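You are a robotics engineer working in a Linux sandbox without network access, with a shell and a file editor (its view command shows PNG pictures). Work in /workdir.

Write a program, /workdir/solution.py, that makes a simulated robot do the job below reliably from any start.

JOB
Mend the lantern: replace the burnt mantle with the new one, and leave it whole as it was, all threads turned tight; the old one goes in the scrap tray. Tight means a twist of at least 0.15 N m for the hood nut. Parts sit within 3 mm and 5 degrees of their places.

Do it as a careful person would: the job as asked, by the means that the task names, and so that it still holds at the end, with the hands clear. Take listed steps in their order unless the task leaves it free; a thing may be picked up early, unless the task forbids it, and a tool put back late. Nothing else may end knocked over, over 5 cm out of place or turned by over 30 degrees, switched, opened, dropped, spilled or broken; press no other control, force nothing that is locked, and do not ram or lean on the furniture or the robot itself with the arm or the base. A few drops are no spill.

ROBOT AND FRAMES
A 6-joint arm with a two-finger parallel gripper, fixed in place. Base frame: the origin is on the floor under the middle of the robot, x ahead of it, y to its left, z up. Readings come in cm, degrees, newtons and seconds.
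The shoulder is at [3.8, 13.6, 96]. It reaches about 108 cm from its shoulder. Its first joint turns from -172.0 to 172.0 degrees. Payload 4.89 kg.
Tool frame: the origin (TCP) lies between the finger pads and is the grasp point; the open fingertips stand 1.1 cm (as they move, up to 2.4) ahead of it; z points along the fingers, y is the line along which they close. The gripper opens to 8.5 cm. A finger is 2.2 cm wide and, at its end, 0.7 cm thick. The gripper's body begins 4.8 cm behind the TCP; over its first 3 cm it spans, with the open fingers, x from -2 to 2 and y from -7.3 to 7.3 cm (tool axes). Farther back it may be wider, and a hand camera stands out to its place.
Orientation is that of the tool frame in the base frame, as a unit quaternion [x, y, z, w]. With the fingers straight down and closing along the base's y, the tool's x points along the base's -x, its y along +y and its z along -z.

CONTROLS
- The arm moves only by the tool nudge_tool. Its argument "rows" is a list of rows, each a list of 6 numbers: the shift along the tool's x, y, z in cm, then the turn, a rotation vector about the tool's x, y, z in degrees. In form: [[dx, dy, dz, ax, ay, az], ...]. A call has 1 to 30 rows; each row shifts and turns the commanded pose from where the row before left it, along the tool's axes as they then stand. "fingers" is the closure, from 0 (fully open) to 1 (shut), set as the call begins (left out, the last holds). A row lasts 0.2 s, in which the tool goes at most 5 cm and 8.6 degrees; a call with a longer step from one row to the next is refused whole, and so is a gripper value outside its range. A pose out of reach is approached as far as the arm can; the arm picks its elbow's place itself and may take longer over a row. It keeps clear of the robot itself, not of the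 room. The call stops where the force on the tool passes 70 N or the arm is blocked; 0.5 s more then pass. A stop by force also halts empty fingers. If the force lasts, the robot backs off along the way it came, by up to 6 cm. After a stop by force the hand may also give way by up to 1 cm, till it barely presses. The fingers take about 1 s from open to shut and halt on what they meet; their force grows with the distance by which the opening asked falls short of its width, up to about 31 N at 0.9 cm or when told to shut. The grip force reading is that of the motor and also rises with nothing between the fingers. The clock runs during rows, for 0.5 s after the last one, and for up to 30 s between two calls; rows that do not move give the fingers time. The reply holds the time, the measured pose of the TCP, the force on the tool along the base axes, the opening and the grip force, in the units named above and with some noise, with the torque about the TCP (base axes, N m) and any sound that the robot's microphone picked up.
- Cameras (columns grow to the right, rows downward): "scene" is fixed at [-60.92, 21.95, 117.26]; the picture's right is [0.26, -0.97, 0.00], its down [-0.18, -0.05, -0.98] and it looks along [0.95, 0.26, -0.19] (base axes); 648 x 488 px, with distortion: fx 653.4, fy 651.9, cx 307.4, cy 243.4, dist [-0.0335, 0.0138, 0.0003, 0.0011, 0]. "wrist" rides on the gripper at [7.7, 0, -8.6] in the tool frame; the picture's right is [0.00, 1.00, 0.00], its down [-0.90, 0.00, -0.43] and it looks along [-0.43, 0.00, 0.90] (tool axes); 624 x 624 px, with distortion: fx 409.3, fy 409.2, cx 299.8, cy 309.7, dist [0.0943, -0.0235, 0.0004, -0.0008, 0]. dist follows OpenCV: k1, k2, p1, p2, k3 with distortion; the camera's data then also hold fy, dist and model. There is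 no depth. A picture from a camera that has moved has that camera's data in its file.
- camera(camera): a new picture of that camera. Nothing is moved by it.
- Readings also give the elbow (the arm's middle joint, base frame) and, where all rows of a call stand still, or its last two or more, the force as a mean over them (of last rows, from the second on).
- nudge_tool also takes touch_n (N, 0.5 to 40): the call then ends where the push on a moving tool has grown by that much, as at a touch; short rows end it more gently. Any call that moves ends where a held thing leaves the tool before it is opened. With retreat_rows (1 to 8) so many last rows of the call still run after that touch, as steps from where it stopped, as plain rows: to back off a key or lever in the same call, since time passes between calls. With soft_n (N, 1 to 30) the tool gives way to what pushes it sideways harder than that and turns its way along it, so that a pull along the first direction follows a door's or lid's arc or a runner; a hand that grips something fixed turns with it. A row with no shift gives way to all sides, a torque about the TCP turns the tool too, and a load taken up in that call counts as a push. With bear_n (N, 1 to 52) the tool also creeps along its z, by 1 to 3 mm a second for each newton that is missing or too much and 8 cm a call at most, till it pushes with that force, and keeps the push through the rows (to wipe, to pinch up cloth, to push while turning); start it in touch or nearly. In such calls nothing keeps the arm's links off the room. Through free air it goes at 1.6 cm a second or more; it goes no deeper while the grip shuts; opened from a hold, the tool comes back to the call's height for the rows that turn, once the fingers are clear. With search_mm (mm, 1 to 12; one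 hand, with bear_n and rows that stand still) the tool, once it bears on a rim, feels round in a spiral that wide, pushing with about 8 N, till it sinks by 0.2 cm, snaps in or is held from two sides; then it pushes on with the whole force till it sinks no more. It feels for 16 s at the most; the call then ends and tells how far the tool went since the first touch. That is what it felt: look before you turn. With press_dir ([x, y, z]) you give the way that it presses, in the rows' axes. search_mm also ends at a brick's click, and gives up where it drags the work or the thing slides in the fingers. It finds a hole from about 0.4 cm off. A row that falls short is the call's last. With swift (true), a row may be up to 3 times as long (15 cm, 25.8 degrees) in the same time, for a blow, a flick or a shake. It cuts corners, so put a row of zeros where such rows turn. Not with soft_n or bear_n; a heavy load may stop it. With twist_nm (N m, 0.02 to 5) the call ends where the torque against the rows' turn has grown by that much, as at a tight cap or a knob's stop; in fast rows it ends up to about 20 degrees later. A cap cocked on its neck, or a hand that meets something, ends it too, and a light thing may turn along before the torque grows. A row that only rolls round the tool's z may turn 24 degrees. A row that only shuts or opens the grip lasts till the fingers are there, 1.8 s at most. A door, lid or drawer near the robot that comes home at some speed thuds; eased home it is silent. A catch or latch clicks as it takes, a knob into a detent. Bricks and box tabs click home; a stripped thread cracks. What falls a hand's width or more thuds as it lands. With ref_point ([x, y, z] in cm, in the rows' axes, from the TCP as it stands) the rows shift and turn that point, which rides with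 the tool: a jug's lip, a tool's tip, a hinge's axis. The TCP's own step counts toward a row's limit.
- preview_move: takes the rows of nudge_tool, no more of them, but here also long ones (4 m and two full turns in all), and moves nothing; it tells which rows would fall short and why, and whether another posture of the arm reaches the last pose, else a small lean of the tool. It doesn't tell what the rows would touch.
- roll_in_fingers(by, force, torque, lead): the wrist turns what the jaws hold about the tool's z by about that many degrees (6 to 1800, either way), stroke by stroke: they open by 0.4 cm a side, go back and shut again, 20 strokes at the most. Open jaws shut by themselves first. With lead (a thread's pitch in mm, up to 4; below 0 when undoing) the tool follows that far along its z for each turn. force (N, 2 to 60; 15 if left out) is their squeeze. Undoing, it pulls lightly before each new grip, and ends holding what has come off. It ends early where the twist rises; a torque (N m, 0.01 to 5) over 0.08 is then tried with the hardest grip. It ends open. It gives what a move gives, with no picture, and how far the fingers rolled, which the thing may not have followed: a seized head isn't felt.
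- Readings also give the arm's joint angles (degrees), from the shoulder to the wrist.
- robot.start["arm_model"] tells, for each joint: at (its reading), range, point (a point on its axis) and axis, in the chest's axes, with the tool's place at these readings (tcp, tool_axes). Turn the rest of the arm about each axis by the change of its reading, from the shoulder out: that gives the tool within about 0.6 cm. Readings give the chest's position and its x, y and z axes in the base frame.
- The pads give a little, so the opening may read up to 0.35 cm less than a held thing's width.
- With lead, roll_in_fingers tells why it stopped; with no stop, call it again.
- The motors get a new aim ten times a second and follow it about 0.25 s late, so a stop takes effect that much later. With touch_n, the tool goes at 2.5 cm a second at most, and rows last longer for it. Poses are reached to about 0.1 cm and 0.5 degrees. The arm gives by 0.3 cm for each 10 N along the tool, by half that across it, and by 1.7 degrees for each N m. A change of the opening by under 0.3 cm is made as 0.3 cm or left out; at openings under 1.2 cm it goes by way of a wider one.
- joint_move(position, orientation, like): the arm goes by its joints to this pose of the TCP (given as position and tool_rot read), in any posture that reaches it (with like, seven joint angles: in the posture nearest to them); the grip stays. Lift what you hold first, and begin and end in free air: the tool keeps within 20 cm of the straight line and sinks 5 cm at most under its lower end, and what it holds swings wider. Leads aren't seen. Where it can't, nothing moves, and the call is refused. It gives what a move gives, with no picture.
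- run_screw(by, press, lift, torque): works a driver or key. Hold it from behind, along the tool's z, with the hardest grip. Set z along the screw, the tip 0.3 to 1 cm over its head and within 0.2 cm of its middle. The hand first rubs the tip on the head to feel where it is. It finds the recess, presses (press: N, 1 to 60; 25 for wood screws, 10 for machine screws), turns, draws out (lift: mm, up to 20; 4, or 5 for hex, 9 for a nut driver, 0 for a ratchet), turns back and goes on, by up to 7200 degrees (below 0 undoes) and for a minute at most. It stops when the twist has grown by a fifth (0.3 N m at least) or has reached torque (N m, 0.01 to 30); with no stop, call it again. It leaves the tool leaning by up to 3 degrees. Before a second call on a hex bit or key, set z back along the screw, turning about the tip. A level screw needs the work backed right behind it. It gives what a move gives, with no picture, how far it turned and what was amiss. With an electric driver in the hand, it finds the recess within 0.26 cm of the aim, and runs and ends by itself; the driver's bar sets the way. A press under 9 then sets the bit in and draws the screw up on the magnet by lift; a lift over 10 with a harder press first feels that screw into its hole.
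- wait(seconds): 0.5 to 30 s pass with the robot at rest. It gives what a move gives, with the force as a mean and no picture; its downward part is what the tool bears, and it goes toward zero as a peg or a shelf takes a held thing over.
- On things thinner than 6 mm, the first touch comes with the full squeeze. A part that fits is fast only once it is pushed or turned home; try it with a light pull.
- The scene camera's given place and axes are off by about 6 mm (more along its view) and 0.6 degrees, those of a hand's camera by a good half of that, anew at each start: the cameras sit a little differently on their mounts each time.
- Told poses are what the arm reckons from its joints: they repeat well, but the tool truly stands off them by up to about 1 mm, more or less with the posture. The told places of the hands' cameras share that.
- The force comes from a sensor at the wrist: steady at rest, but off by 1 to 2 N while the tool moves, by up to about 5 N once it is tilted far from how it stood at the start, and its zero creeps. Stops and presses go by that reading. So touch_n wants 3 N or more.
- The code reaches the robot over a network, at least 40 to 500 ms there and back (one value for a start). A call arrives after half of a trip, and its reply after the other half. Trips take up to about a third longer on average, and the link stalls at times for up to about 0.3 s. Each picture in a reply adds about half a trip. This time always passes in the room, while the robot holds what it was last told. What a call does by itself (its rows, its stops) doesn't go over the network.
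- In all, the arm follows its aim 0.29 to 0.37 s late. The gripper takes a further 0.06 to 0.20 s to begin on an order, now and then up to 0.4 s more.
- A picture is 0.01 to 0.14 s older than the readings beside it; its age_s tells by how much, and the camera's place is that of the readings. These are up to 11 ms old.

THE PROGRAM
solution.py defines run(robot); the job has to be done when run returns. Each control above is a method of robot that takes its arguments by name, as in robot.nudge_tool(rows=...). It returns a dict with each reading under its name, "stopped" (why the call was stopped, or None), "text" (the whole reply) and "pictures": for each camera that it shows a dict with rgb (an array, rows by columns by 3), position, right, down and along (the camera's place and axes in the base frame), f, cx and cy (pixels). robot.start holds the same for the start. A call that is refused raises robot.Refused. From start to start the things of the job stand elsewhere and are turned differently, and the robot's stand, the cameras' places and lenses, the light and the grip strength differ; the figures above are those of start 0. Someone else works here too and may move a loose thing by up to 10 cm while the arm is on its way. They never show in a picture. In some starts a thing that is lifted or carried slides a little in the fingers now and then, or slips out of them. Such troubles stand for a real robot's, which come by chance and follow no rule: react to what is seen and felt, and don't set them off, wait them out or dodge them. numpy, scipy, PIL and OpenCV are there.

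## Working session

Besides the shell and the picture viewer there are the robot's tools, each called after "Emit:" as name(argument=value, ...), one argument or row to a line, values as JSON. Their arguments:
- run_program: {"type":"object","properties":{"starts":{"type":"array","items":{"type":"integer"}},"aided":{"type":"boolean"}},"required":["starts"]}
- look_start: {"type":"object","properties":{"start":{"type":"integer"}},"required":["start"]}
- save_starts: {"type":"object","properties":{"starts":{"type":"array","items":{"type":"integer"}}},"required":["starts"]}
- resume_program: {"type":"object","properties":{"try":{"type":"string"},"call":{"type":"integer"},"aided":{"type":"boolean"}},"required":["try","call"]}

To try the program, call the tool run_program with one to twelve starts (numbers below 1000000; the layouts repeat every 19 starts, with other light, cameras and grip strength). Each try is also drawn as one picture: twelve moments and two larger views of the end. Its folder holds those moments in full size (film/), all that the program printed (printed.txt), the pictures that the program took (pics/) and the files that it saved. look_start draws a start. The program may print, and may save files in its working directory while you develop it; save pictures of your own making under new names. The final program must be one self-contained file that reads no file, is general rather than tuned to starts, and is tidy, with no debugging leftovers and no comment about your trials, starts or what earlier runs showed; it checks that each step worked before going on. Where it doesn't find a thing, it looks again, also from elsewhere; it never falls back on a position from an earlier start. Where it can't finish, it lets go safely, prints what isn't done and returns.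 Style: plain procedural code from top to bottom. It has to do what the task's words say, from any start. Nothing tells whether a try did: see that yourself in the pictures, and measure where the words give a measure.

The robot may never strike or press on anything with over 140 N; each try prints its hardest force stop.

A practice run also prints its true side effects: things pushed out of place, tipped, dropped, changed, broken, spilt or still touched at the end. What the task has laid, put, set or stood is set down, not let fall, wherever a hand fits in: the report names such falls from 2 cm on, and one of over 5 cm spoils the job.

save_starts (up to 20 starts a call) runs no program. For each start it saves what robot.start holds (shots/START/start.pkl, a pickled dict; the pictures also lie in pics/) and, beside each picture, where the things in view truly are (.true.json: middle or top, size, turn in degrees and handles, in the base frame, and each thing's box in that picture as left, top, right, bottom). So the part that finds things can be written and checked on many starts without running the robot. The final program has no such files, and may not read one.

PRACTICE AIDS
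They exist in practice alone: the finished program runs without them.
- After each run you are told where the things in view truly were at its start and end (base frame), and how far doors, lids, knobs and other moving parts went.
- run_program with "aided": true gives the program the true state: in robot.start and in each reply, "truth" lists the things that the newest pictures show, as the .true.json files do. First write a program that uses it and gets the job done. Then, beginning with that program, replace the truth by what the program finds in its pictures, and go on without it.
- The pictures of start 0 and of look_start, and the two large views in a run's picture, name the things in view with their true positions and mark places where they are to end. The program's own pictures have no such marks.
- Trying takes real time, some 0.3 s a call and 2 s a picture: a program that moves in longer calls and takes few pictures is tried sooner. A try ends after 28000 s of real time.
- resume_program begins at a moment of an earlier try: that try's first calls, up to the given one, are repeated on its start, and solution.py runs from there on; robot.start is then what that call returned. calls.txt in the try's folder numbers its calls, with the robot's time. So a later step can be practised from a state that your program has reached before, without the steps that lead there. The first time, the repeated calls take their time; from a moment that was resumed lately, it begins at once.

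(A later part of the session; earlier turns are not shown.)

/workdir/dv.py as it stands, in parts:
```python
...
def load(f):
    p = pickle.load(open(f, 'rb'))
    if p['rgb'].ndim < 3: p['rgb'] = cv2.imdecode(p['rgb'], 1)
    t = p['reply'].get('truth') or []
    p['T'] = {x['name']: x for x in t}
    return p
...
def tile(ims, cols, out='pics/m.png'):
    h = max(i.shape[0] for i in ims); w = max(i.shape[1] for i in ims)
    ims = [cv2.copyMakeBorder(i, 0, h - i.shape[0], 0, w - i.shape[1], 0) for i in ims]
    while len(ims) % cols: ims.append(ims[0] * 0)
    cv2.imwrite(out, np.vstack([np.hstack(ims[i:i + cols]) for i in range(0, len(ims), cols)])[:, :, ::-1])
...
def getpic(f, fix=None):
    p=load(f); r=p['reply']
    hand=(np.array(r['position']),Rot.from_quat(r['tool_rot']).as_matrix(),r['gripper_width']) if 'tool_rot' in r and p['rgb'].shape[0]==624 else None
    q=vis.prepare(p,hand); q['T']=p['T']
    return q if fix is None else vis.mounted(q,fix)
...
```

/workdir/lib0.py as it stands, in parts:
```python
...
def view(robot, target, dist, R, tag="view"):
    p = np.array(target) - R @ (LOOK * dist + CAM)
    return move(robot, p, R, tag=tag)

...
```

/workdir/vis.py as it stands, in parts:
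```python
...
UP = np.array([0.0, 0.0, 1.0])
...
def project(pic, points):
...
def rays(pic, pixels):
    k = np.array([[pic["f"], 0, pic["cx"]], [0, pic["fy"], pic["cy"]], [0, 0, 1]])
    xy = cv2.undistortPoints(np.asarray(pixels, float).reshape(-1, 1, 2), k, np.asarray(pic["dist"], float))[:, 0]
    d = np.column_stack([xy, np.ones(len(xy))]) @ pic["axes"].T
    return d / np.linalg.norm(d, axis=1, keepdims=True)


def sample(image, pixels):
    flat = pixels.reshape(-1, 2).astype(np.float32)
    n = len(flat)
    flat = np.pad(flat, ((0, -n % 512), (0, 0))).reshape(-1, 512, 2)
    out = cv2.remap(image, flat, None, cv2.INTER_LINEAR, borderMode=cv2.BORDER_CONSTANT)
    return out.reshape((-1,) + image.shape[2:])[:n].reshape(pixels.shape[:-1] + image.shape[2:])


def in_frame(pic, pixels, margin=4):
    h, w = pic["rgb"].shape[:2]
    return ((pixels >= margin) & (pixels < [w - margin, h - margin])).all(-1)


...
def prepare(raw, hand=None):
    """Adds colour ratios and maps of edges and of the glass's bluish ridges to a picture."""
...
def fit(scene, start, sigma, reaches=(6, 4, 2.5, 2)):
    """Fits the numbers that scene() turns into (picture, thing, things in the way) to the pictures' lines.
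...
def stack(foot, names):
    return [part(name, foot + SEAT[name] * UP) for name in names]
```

```bash
cd /workdir && cat >> vis.py <<'EOF'


def views(pic, things, others=()):
    return [(pic, t, [o for o in [*things, *others] if o is not t]) for t in things]


def spot_lantern(pic):
    """The foot of the whole lantern, at any distance, from its green tank and hood; None if it isn't in view."""
    c = pic["colour"]
    green = (np.clip((-c[..., 0] - 0.08) / 0.15, 0, 1) * (c[..., 1] < 0)).astype(np.float32)
    pixels = np.argwhere(green[::3, ::3] > 0.5)[:, ::-1] * 3
    if len(pixels) < 20:
        return None
    aims = rays(pic, pixels[::len(pixels) // 500 + 1])
    front = -aims * [1, 1, 0] / np.linalg.norm(aims[:, :2], axis=1, keepdims=True)
    side = np.cross(UP, front)
    arc = np.radians(np.arange(-90, 91, 22.5))
    probes = [(r * np.cos(a), r * np.sin(a), z, w) for a in arc for r, z, w in ((5.8, 2, 1), (4.4, 15.4, 1), (7.2, 0.5, -1))]
    probes += [(0, y, z, -1.5) for y, z in ((-5.9, 15.3), (5.9, 15.3), (-7.2, 2.5), (7.2, 2.5), (0, 19.3), (0, 19.6))]
    probes = np.array(probes)
    arms = probes[:, :1] * front[:, None] + probes[:, 1:2] * side[:, None] + probes[:, 2:3] * UP
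    feet = pic["eye"] + aims * np.geomspace(20, 300, 70)[:, None, None] - [0, 0, 16.5]
    scores = sample(green, project(pic, feet[:, :, None] + arms)) @ probes[:, 3]
    best = (0.45, None)
    for _ in range(3):
        foot = feet[np.unravel_index(np.argmax(scores), scores.shape)]
        scores[np.linalg.norm(feet - foot, axis=2) < 4] = -99
        far = np.linalg.norm(foot - pic["eye"])
        reaches = [r for r in (16, 10, 6, 4) if r < 1.5 * pic["f"] / far] + [2.5, 2]
        foot, score = fit(lambda v: views(pic, stack(v, ["base", "hood", "nut"])), foot, [0.05 * far] * 3, reaches)
        best = max(best, (score, foot), key=lambda found: found[0])
    print(round(best[0], 2), end=" ")
    return best[1]
EOF
cat > t3.py <<'EOF'
from dv import *
import json,time
np.set_printoptions(precision=1,suppress=True,linewidth=200)
for i in range(19):
    t={x['name']:x for x in json.load(open(f'shots/{i}/pics/000_scene.true.json'))['things']}
    s=pickle.load(open(f'shots/{i}/start.pkl','rb'))
    L=np.array(t['hood nut']['centre']); L[2]=73.5
    t0=time.time(); f=vis.spot_lantern(vis.prepare(s['pictures']['scene']))
    print(i,None if f is None else f-L,round(time.time()-t0,1),end=' | ' if i%3<2 else '\n')
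print()
for run in sorted(glob.glob('runs/01[23]_*')):
    for tag in ('001_over','002_over','003_cal'):
        p=getpic(f'{run}/{tag}.pkl'); L=np.array(load(f'{run}/003_cal.pkl')['T']['hood nut']['centre']); L[2]=73.5
        f=vis.spot_lantern(p); print(None if f is None else f-L,end=' | ')
    print(run)
EOF
python3 t3.py
```

```text
0.83 0 [ 3.  -1.2  1.1] 0.4 | 0.82 1 [ 0.6  1.3 -0.5] 0.3 | 0.85 2 [ 2.1  3.5 -0.1] 0.3
0.82 3 [ 1.2  0.3 -1.3] 0.3 | 0.82 4 [ 2.8  0.7 -0.3] 0.3 | 0.8 5 [ 2.   0.5 -1.1] 0.3
0.83 6 [-0.4  0.9 -0.5] 0.3 | 0.79 7 [ 1.6  0.2 -1.2] 0.3 | 0.83 8 [-1.   3.1 -1.2] 0.2
0.82 9 [ 3.7 -0.9 -1.3] 0.3 | 0.79 10 [ 2.6  1.3 -0.5] 0.3 | 0.81 11 [ 1.2  1.1 -0.3] 0.3
0.87 12 [ 2.1  0.2 -1.5] 0.3 | 0.81 13 [ 2.8 -0.3 -1. ] 0.3 | 0.81 14 [1.4 0.7 0.9] 0.3
0.92 15 [ 0.8  1.5 -0.3] 0.3 | 0.82 16 [ 1.   0.9 -1.7] 0.3 | 0.81 17 [ 2.2  0.4 -1.6] 0.3
0.87 18 [2.4 0.9 0.4] 0.3 | 
0.88 [-0.  -0.2  0. ] | 0.62 [ 45.4  51.5 -57.2] | 0.9 [-0.1 -0.3  0.1] | runs/012_start0
0.9 [ 0.1  0.1 -0.4] | 0.46 [ 44.8  51.  -56.8] | 0.88 [ 0.1  0.  -0.4] | runs/012_start11
0.92 [ 0.2 -0.2 -0.3] | 0.62 [ 54.7  60.5 -71.9] | 0.94 [ 0.1 -0.2 -0.1] | runs/012_start3
0.87 [ 0.4 -0.3 -0.2] | 0.45 None | 0.9 [ 0.3 -0.2 -0.1] | runs/012_start8
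0.88 [-0.6 -0.1  0.4] | 0.5 [ 49.1  59.5 -65.8] | 0.91 [-0.6 -0.1  0.5] | runs/013_start1
0.94 [ 0.1 -0.1  0.5] | 0.63 [ 44.1  47.8 -54.1] | 0.9 [ 0.  -0.1  0.7] | runs/013_start10
0.89 [-0.2  0.3 -0. ] | 0.45 None | 0.89 [-0.2  0.2 -0. ] | runs/013_start12
0.9 [ 0.4 -0.1 -0.3] | 0.52 [ 45.5  48.3 -57.4] | 0.9 [ 0.3 -0.2 -0.2] | runs/013_start13
0.87 [ 0.3  0.7 -0.2] | 0.74 [ 56.   66.8 -71.7] | 0.84 [ 0.2  0.5 -0.2] | runs/013_start14
0.92 [ 0.  -0.2  0.1] | 0.49 [ 53.8  62.  -70.1] | 0.88 [-0.1 -0.1  0.2] | runs/013_start4
0.9 [ 0.3  0.2 -1.3] | 0.68 [ 52.5  60.6 -69.7] | 0.9 [ 0.2  0.1 -1.2] | runs/013_start5
0.88 [-0.1  0.3 -0.1] | 0.65 [ 62.4  74.4 -84.9] | 0.87 [-0.1  0.3 -0.1] | runs/013_start6
0.91 [-0.4  0.1  0.3] | 0.58 [ 63.4  76.6 -88. ] | 0.91 [-0.4  0.   0.4] | runs/013_start7
0.88 [ 0.2 -0.3  0.1] | 0.74 [ 45.7  48.7 -57.4] | 0.9 [ 0.1 -0.3  0.2] | runs/013_start9
```

```bash
cd /workdir && cat > t4.py <<'EOF'
from dv import *
fx=pickle.load(open('fix2.pkl','rb'))
ims=[]
for run in sorted(glob.glob('runs/01[23]_*'))[:12]:
    ps=[getpic(f,fx[run]) for f in sorted(glob.glob(f'{run}/00[1-6]_*.pkl'))]
    L=np.array(ps[2]['T']['hood nut']['centre']); L[2]=73.5
    a=np.linspace(0,6.28,60); ring=np.c_[np.cos(a),np.sin(a),0*a]
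    g=np.arange(-60,60.1,0.5); G=L+np.stack(np.meshgrid(g,g[50:-50],[0.]),-1)[:,:,0]
    wood=np.median(np.vstack([vis.sample(p['colour'],vis.project(p,L+11*ring)) for p in ps[2:]]),0)
    bare=np.zeros(G.shape[:2],int); red=bare.copy()
    for p in ps:
        u=vis.project(p,G); c=vis.sample(cv2.blur(p['colour'],(3,3)),u)-wood
        bare+=vis.in_frame(p,u)&(np.abs(c[...,0])<0.06)&(np.abs(c[...,1])<0.085)&(c[...,2]>-0.7*wood[2])
        u=vis.project(p,G+[0,0,2]); c=vis.sample(p['colour'],u)-wood
        red+=vis.in_frame(p,u)&(c[...,0]>0.4)
    im=np.dstack([np.clip(red*90,0,255),np.clip(bare*60+(bare>0)*60,0,255),0*bare]).astype(np.uint8)[::-1]
    ims.append(cv2.resize(im,None,fx=2,fy=2,interpolation=0))
tile(ims,4)
EOF
python3 t4.py
```

```text
(no output)
```

View /workdir/pics/m.png

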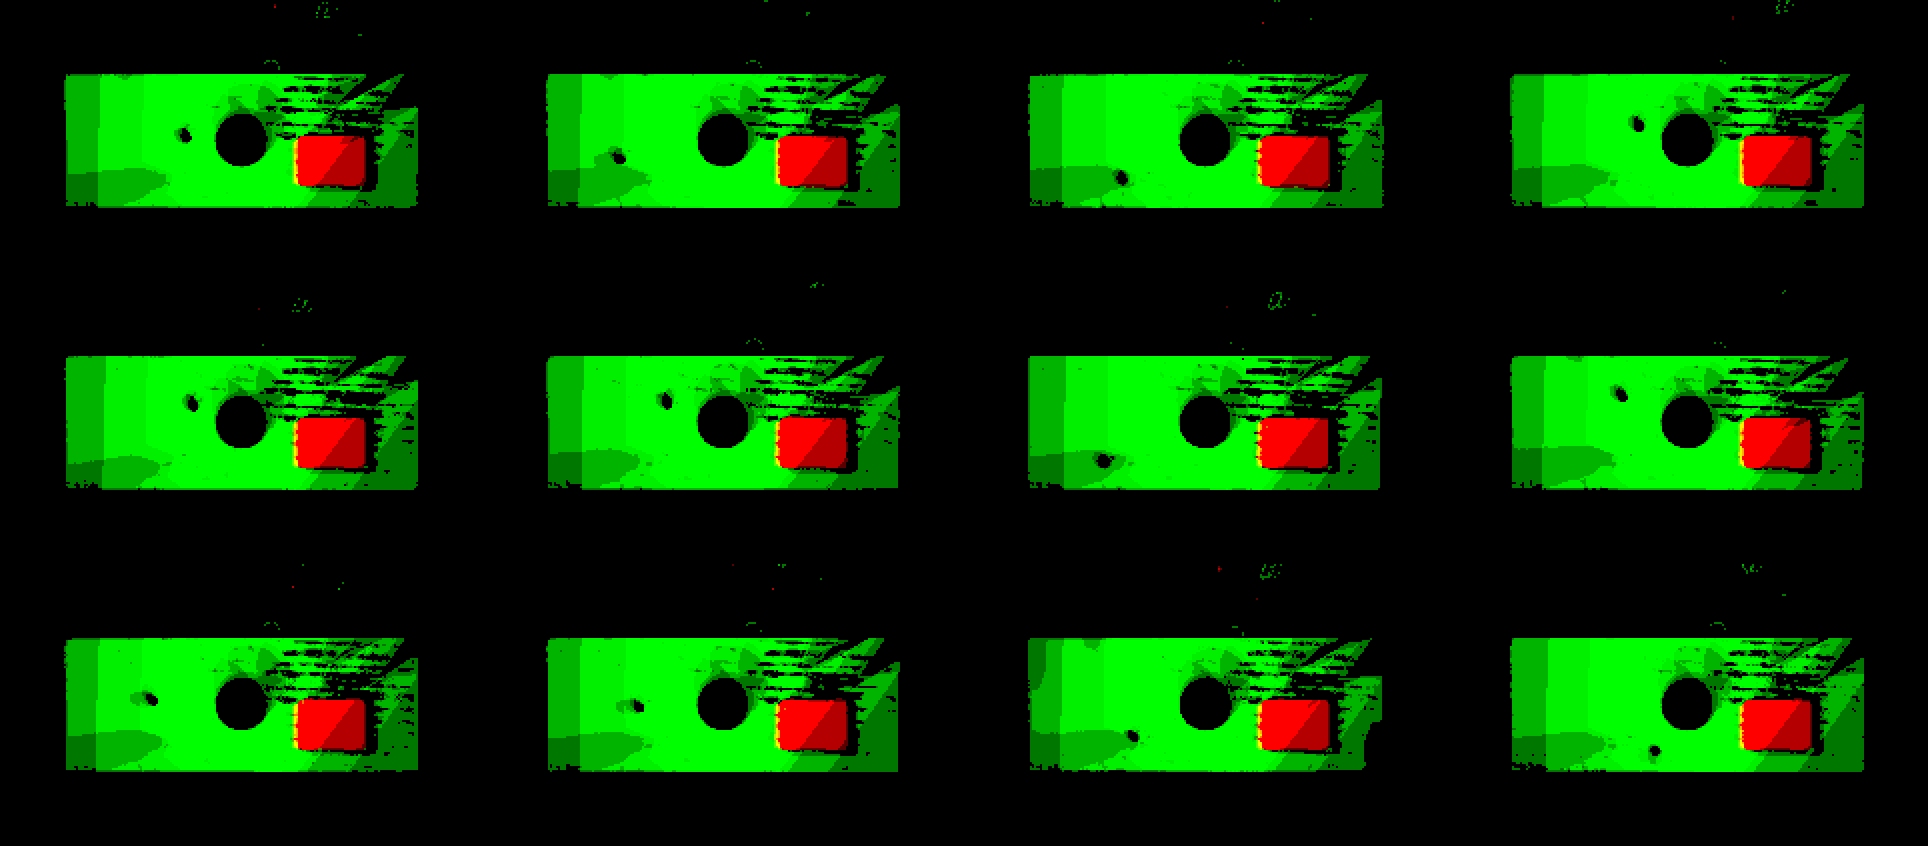

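```bash
cd /workdir && grep -H -A1 "\*\*" runs/01[23]_*/printed.txt | cut -c1-260; ls runs/01[23]_*/*lost*; python3 -c "
from dv import *
fs=sorted(glob.glob('runs/01[23]_*/*_lost.pkl'))
tile([cv2.resize(load(f)['rgb'],None,fx=0.62,fy=0.62,interpolation=cv2.INTER_AREA) for f in fs],5)
"
```

```text
runs/012_start11/printed.txt:   ** LOST heat cap {'name': 'heat cap', 'centre': [13.0, 65.5, 74.6], 'size': [6.0, 6.0, 2.3], 'yaw': 2.0, 'tilt': 0, 'foot_top_z': [73.5, 75.8]}
runs/012_start11/printed.txt-   !! 268.2 [12.92, 65.4, 100.03] 8.53 ['heard: thud']
--
runs/012_start3/printed.txt:   ** LOST new mantle {'name': 'new mantle', 'centre': [32.7, 75.8, 74.9], 'size': [3.0, 2.9, 4.7], 'yaw': -97.0, 'tilt': 90, 'foot_top_z': [72.9, 77.0]}
runs/012_start3/printed.txt-{'name': 'new mantle', 'centre': [32.7, 75.8, 74.9], 'size': [3.0, 2.9, 4.7], 'yaw': -97.0, 'tilt': 90, 'foot_top_z': [72.9, 77.0]}
--
runs/012_start8/printed.txt:   ** LOST heat cap {'name': 'heat cap', 'centre': [21.0, 69.5, 74.6], 'size': [6.0, 6.0, 2.3], 'yaw': 3.0, 'tilt': 0, 'foot_top_z': [73.5, 75.8]}
runs/012_start8/printed.txt-   !! 292.4 [20.99, 69.35, 100.02] 8.47 ['heard: thud']
--
runs/013_start14/printed.txt:   ** LOST mantle_picked new mantle
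runs/013_start14/printed.txt-{'name': 'new mantle', 'centre': [13.6, 51.4, 75.8], 'size': [3.0, 2.9, 4.7], 'yaw': -84.0, 'tilt': 0, 'foot_top_z': [73.5, 78.2]}
--
runs/013_start4/printed.txt:   ** LOST hood_picked lantern hood
runs/013_start4/printed.txt-{'name': 'lantern hood', 'centre': [18.6, 63.3, 75.2], 'size': [10.0, 10.0, 3.4], 'yaw': -3.0, 'tilt': 0, 'foot_top_z': [73.5, 76.9]}
--
runs/013_start5/printed.txt:   ** LOST globe_raised glass globe
runs/013_start5/printed.txt-{'name': 'glass globe', 'centre': [49.5, 67.8, 77.5], 'size': [5.8, 5.8, 8.0], 'yaw': -1.0, 'tilt': 0, 'foot_top_z': [73.5, 81.5]}
--
runs/013_start9/printed.txt:   ** LOST nut_raised hood nut
runs/013_start9/printed.txt-{'name': 'hood nut', 'centre': [23.9, 71.6, 74.3], 'size': [2.4, 2.4, 1.6], 'yaw': 138.0, 'tilt': 0, 'foot_top_z': [73.5, 75.1]}
runs/012_start11/046_lost_scene.pkl
runs/012_start11/047_lost.pkl
runs/012_start3/036_lost_scene.pkl
runs/012_start3/037_lost.pkl
runs/012_start8/046_lost_scene.pkl
runs/012_start8/047_lost.pkl
runs/013_start14/034_lost_scene.pkl
runs/013_start14/035_lost.pkl
runs/013_start14/036_lost.pkl
runs/013_start14/037_lost.pkl
runs/013_start4/052_lost_scene.pkl
runs/013_start4/053_lost.pkl
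runs/013_start4/054_lost.pkl
runs/013_start4/055_lost.pkl
runs/013_start5/041_lost_scene.pkl
runs/013_start5/042_lost.pkl
runs/013_start5/043_lost.pkl
runs/013_start5/044_lost.pkl
runs/013_start9/059_lost_scene.pkl
runs/013_start9/060_lost.pkl
runs/013_start9/061_lost.pkl
runs/013_start9/062_lost.pkl
```

View /workdir/pics/m.png

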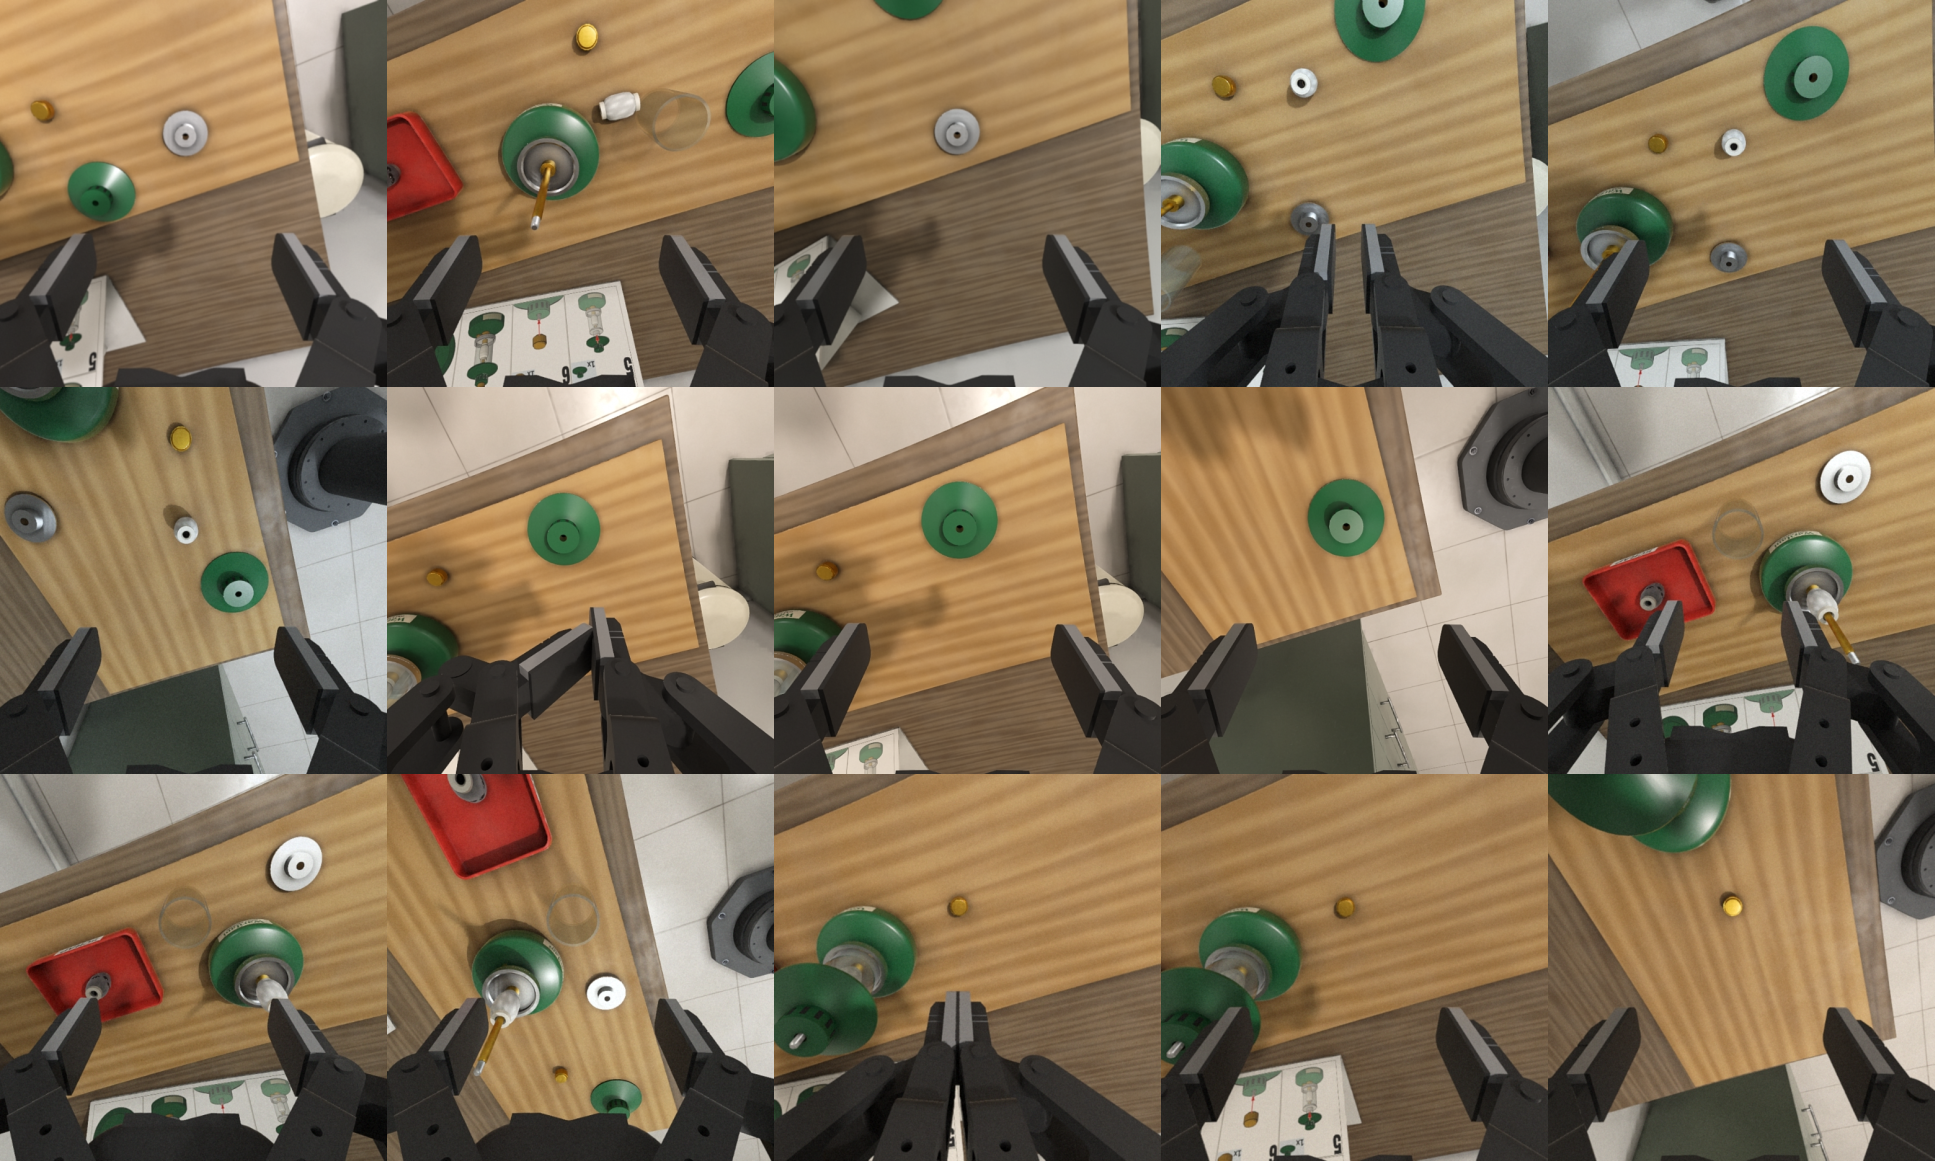

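```bash
cd /workdir && cat > t5.py <<'EOF'
from dv import *
fx=pickle.load(open('fix2.pkl','rb'))
ims=[]
for run,f in (('runs/012_start3','037_lost'),('runs/013_start5','043_lost'),('runs/013_start14','035_lost'),('runs/013_start7','025_burnt_on')):
    p=getpic(f'{run}/{f}.pkl',fx[run]); t=p['ridge']
    lam=(t[...,0]+t[...,2])/2+np.sqrt(((t[...,0]-t[...,2])/2)**2+(t[...,1]/2)**2)
    c=p['colour']; wood=np.median(c[50:250,100:500].reshape(-1,3),0); d=c-wood
    woody=(np.abs(d[...,0]+0.03)<0.16)&(d[...,1]<0.25)&(d[...,1]>-0.3)
    woody=cv2.erode(woody.astype(np.uint8),np.ones((7,7)))
    ims.append(np.dstack([np.clip(lam*200,0,255)*woody]*2+[80*(1-woody)]).astype(np.uint8))
    ims.append(np.dstack([np.clip(128+d[...,1]*800-d[...,0]*400,0,255)]*3).astype(np.uint8))
tile([cv2.resize(i,None,fx=0.78,fy=0.78,interpolation=cv2.INTER_AREA) for i in ims],4)
EOF
python3 t5.py
```

```text
(no output)
```

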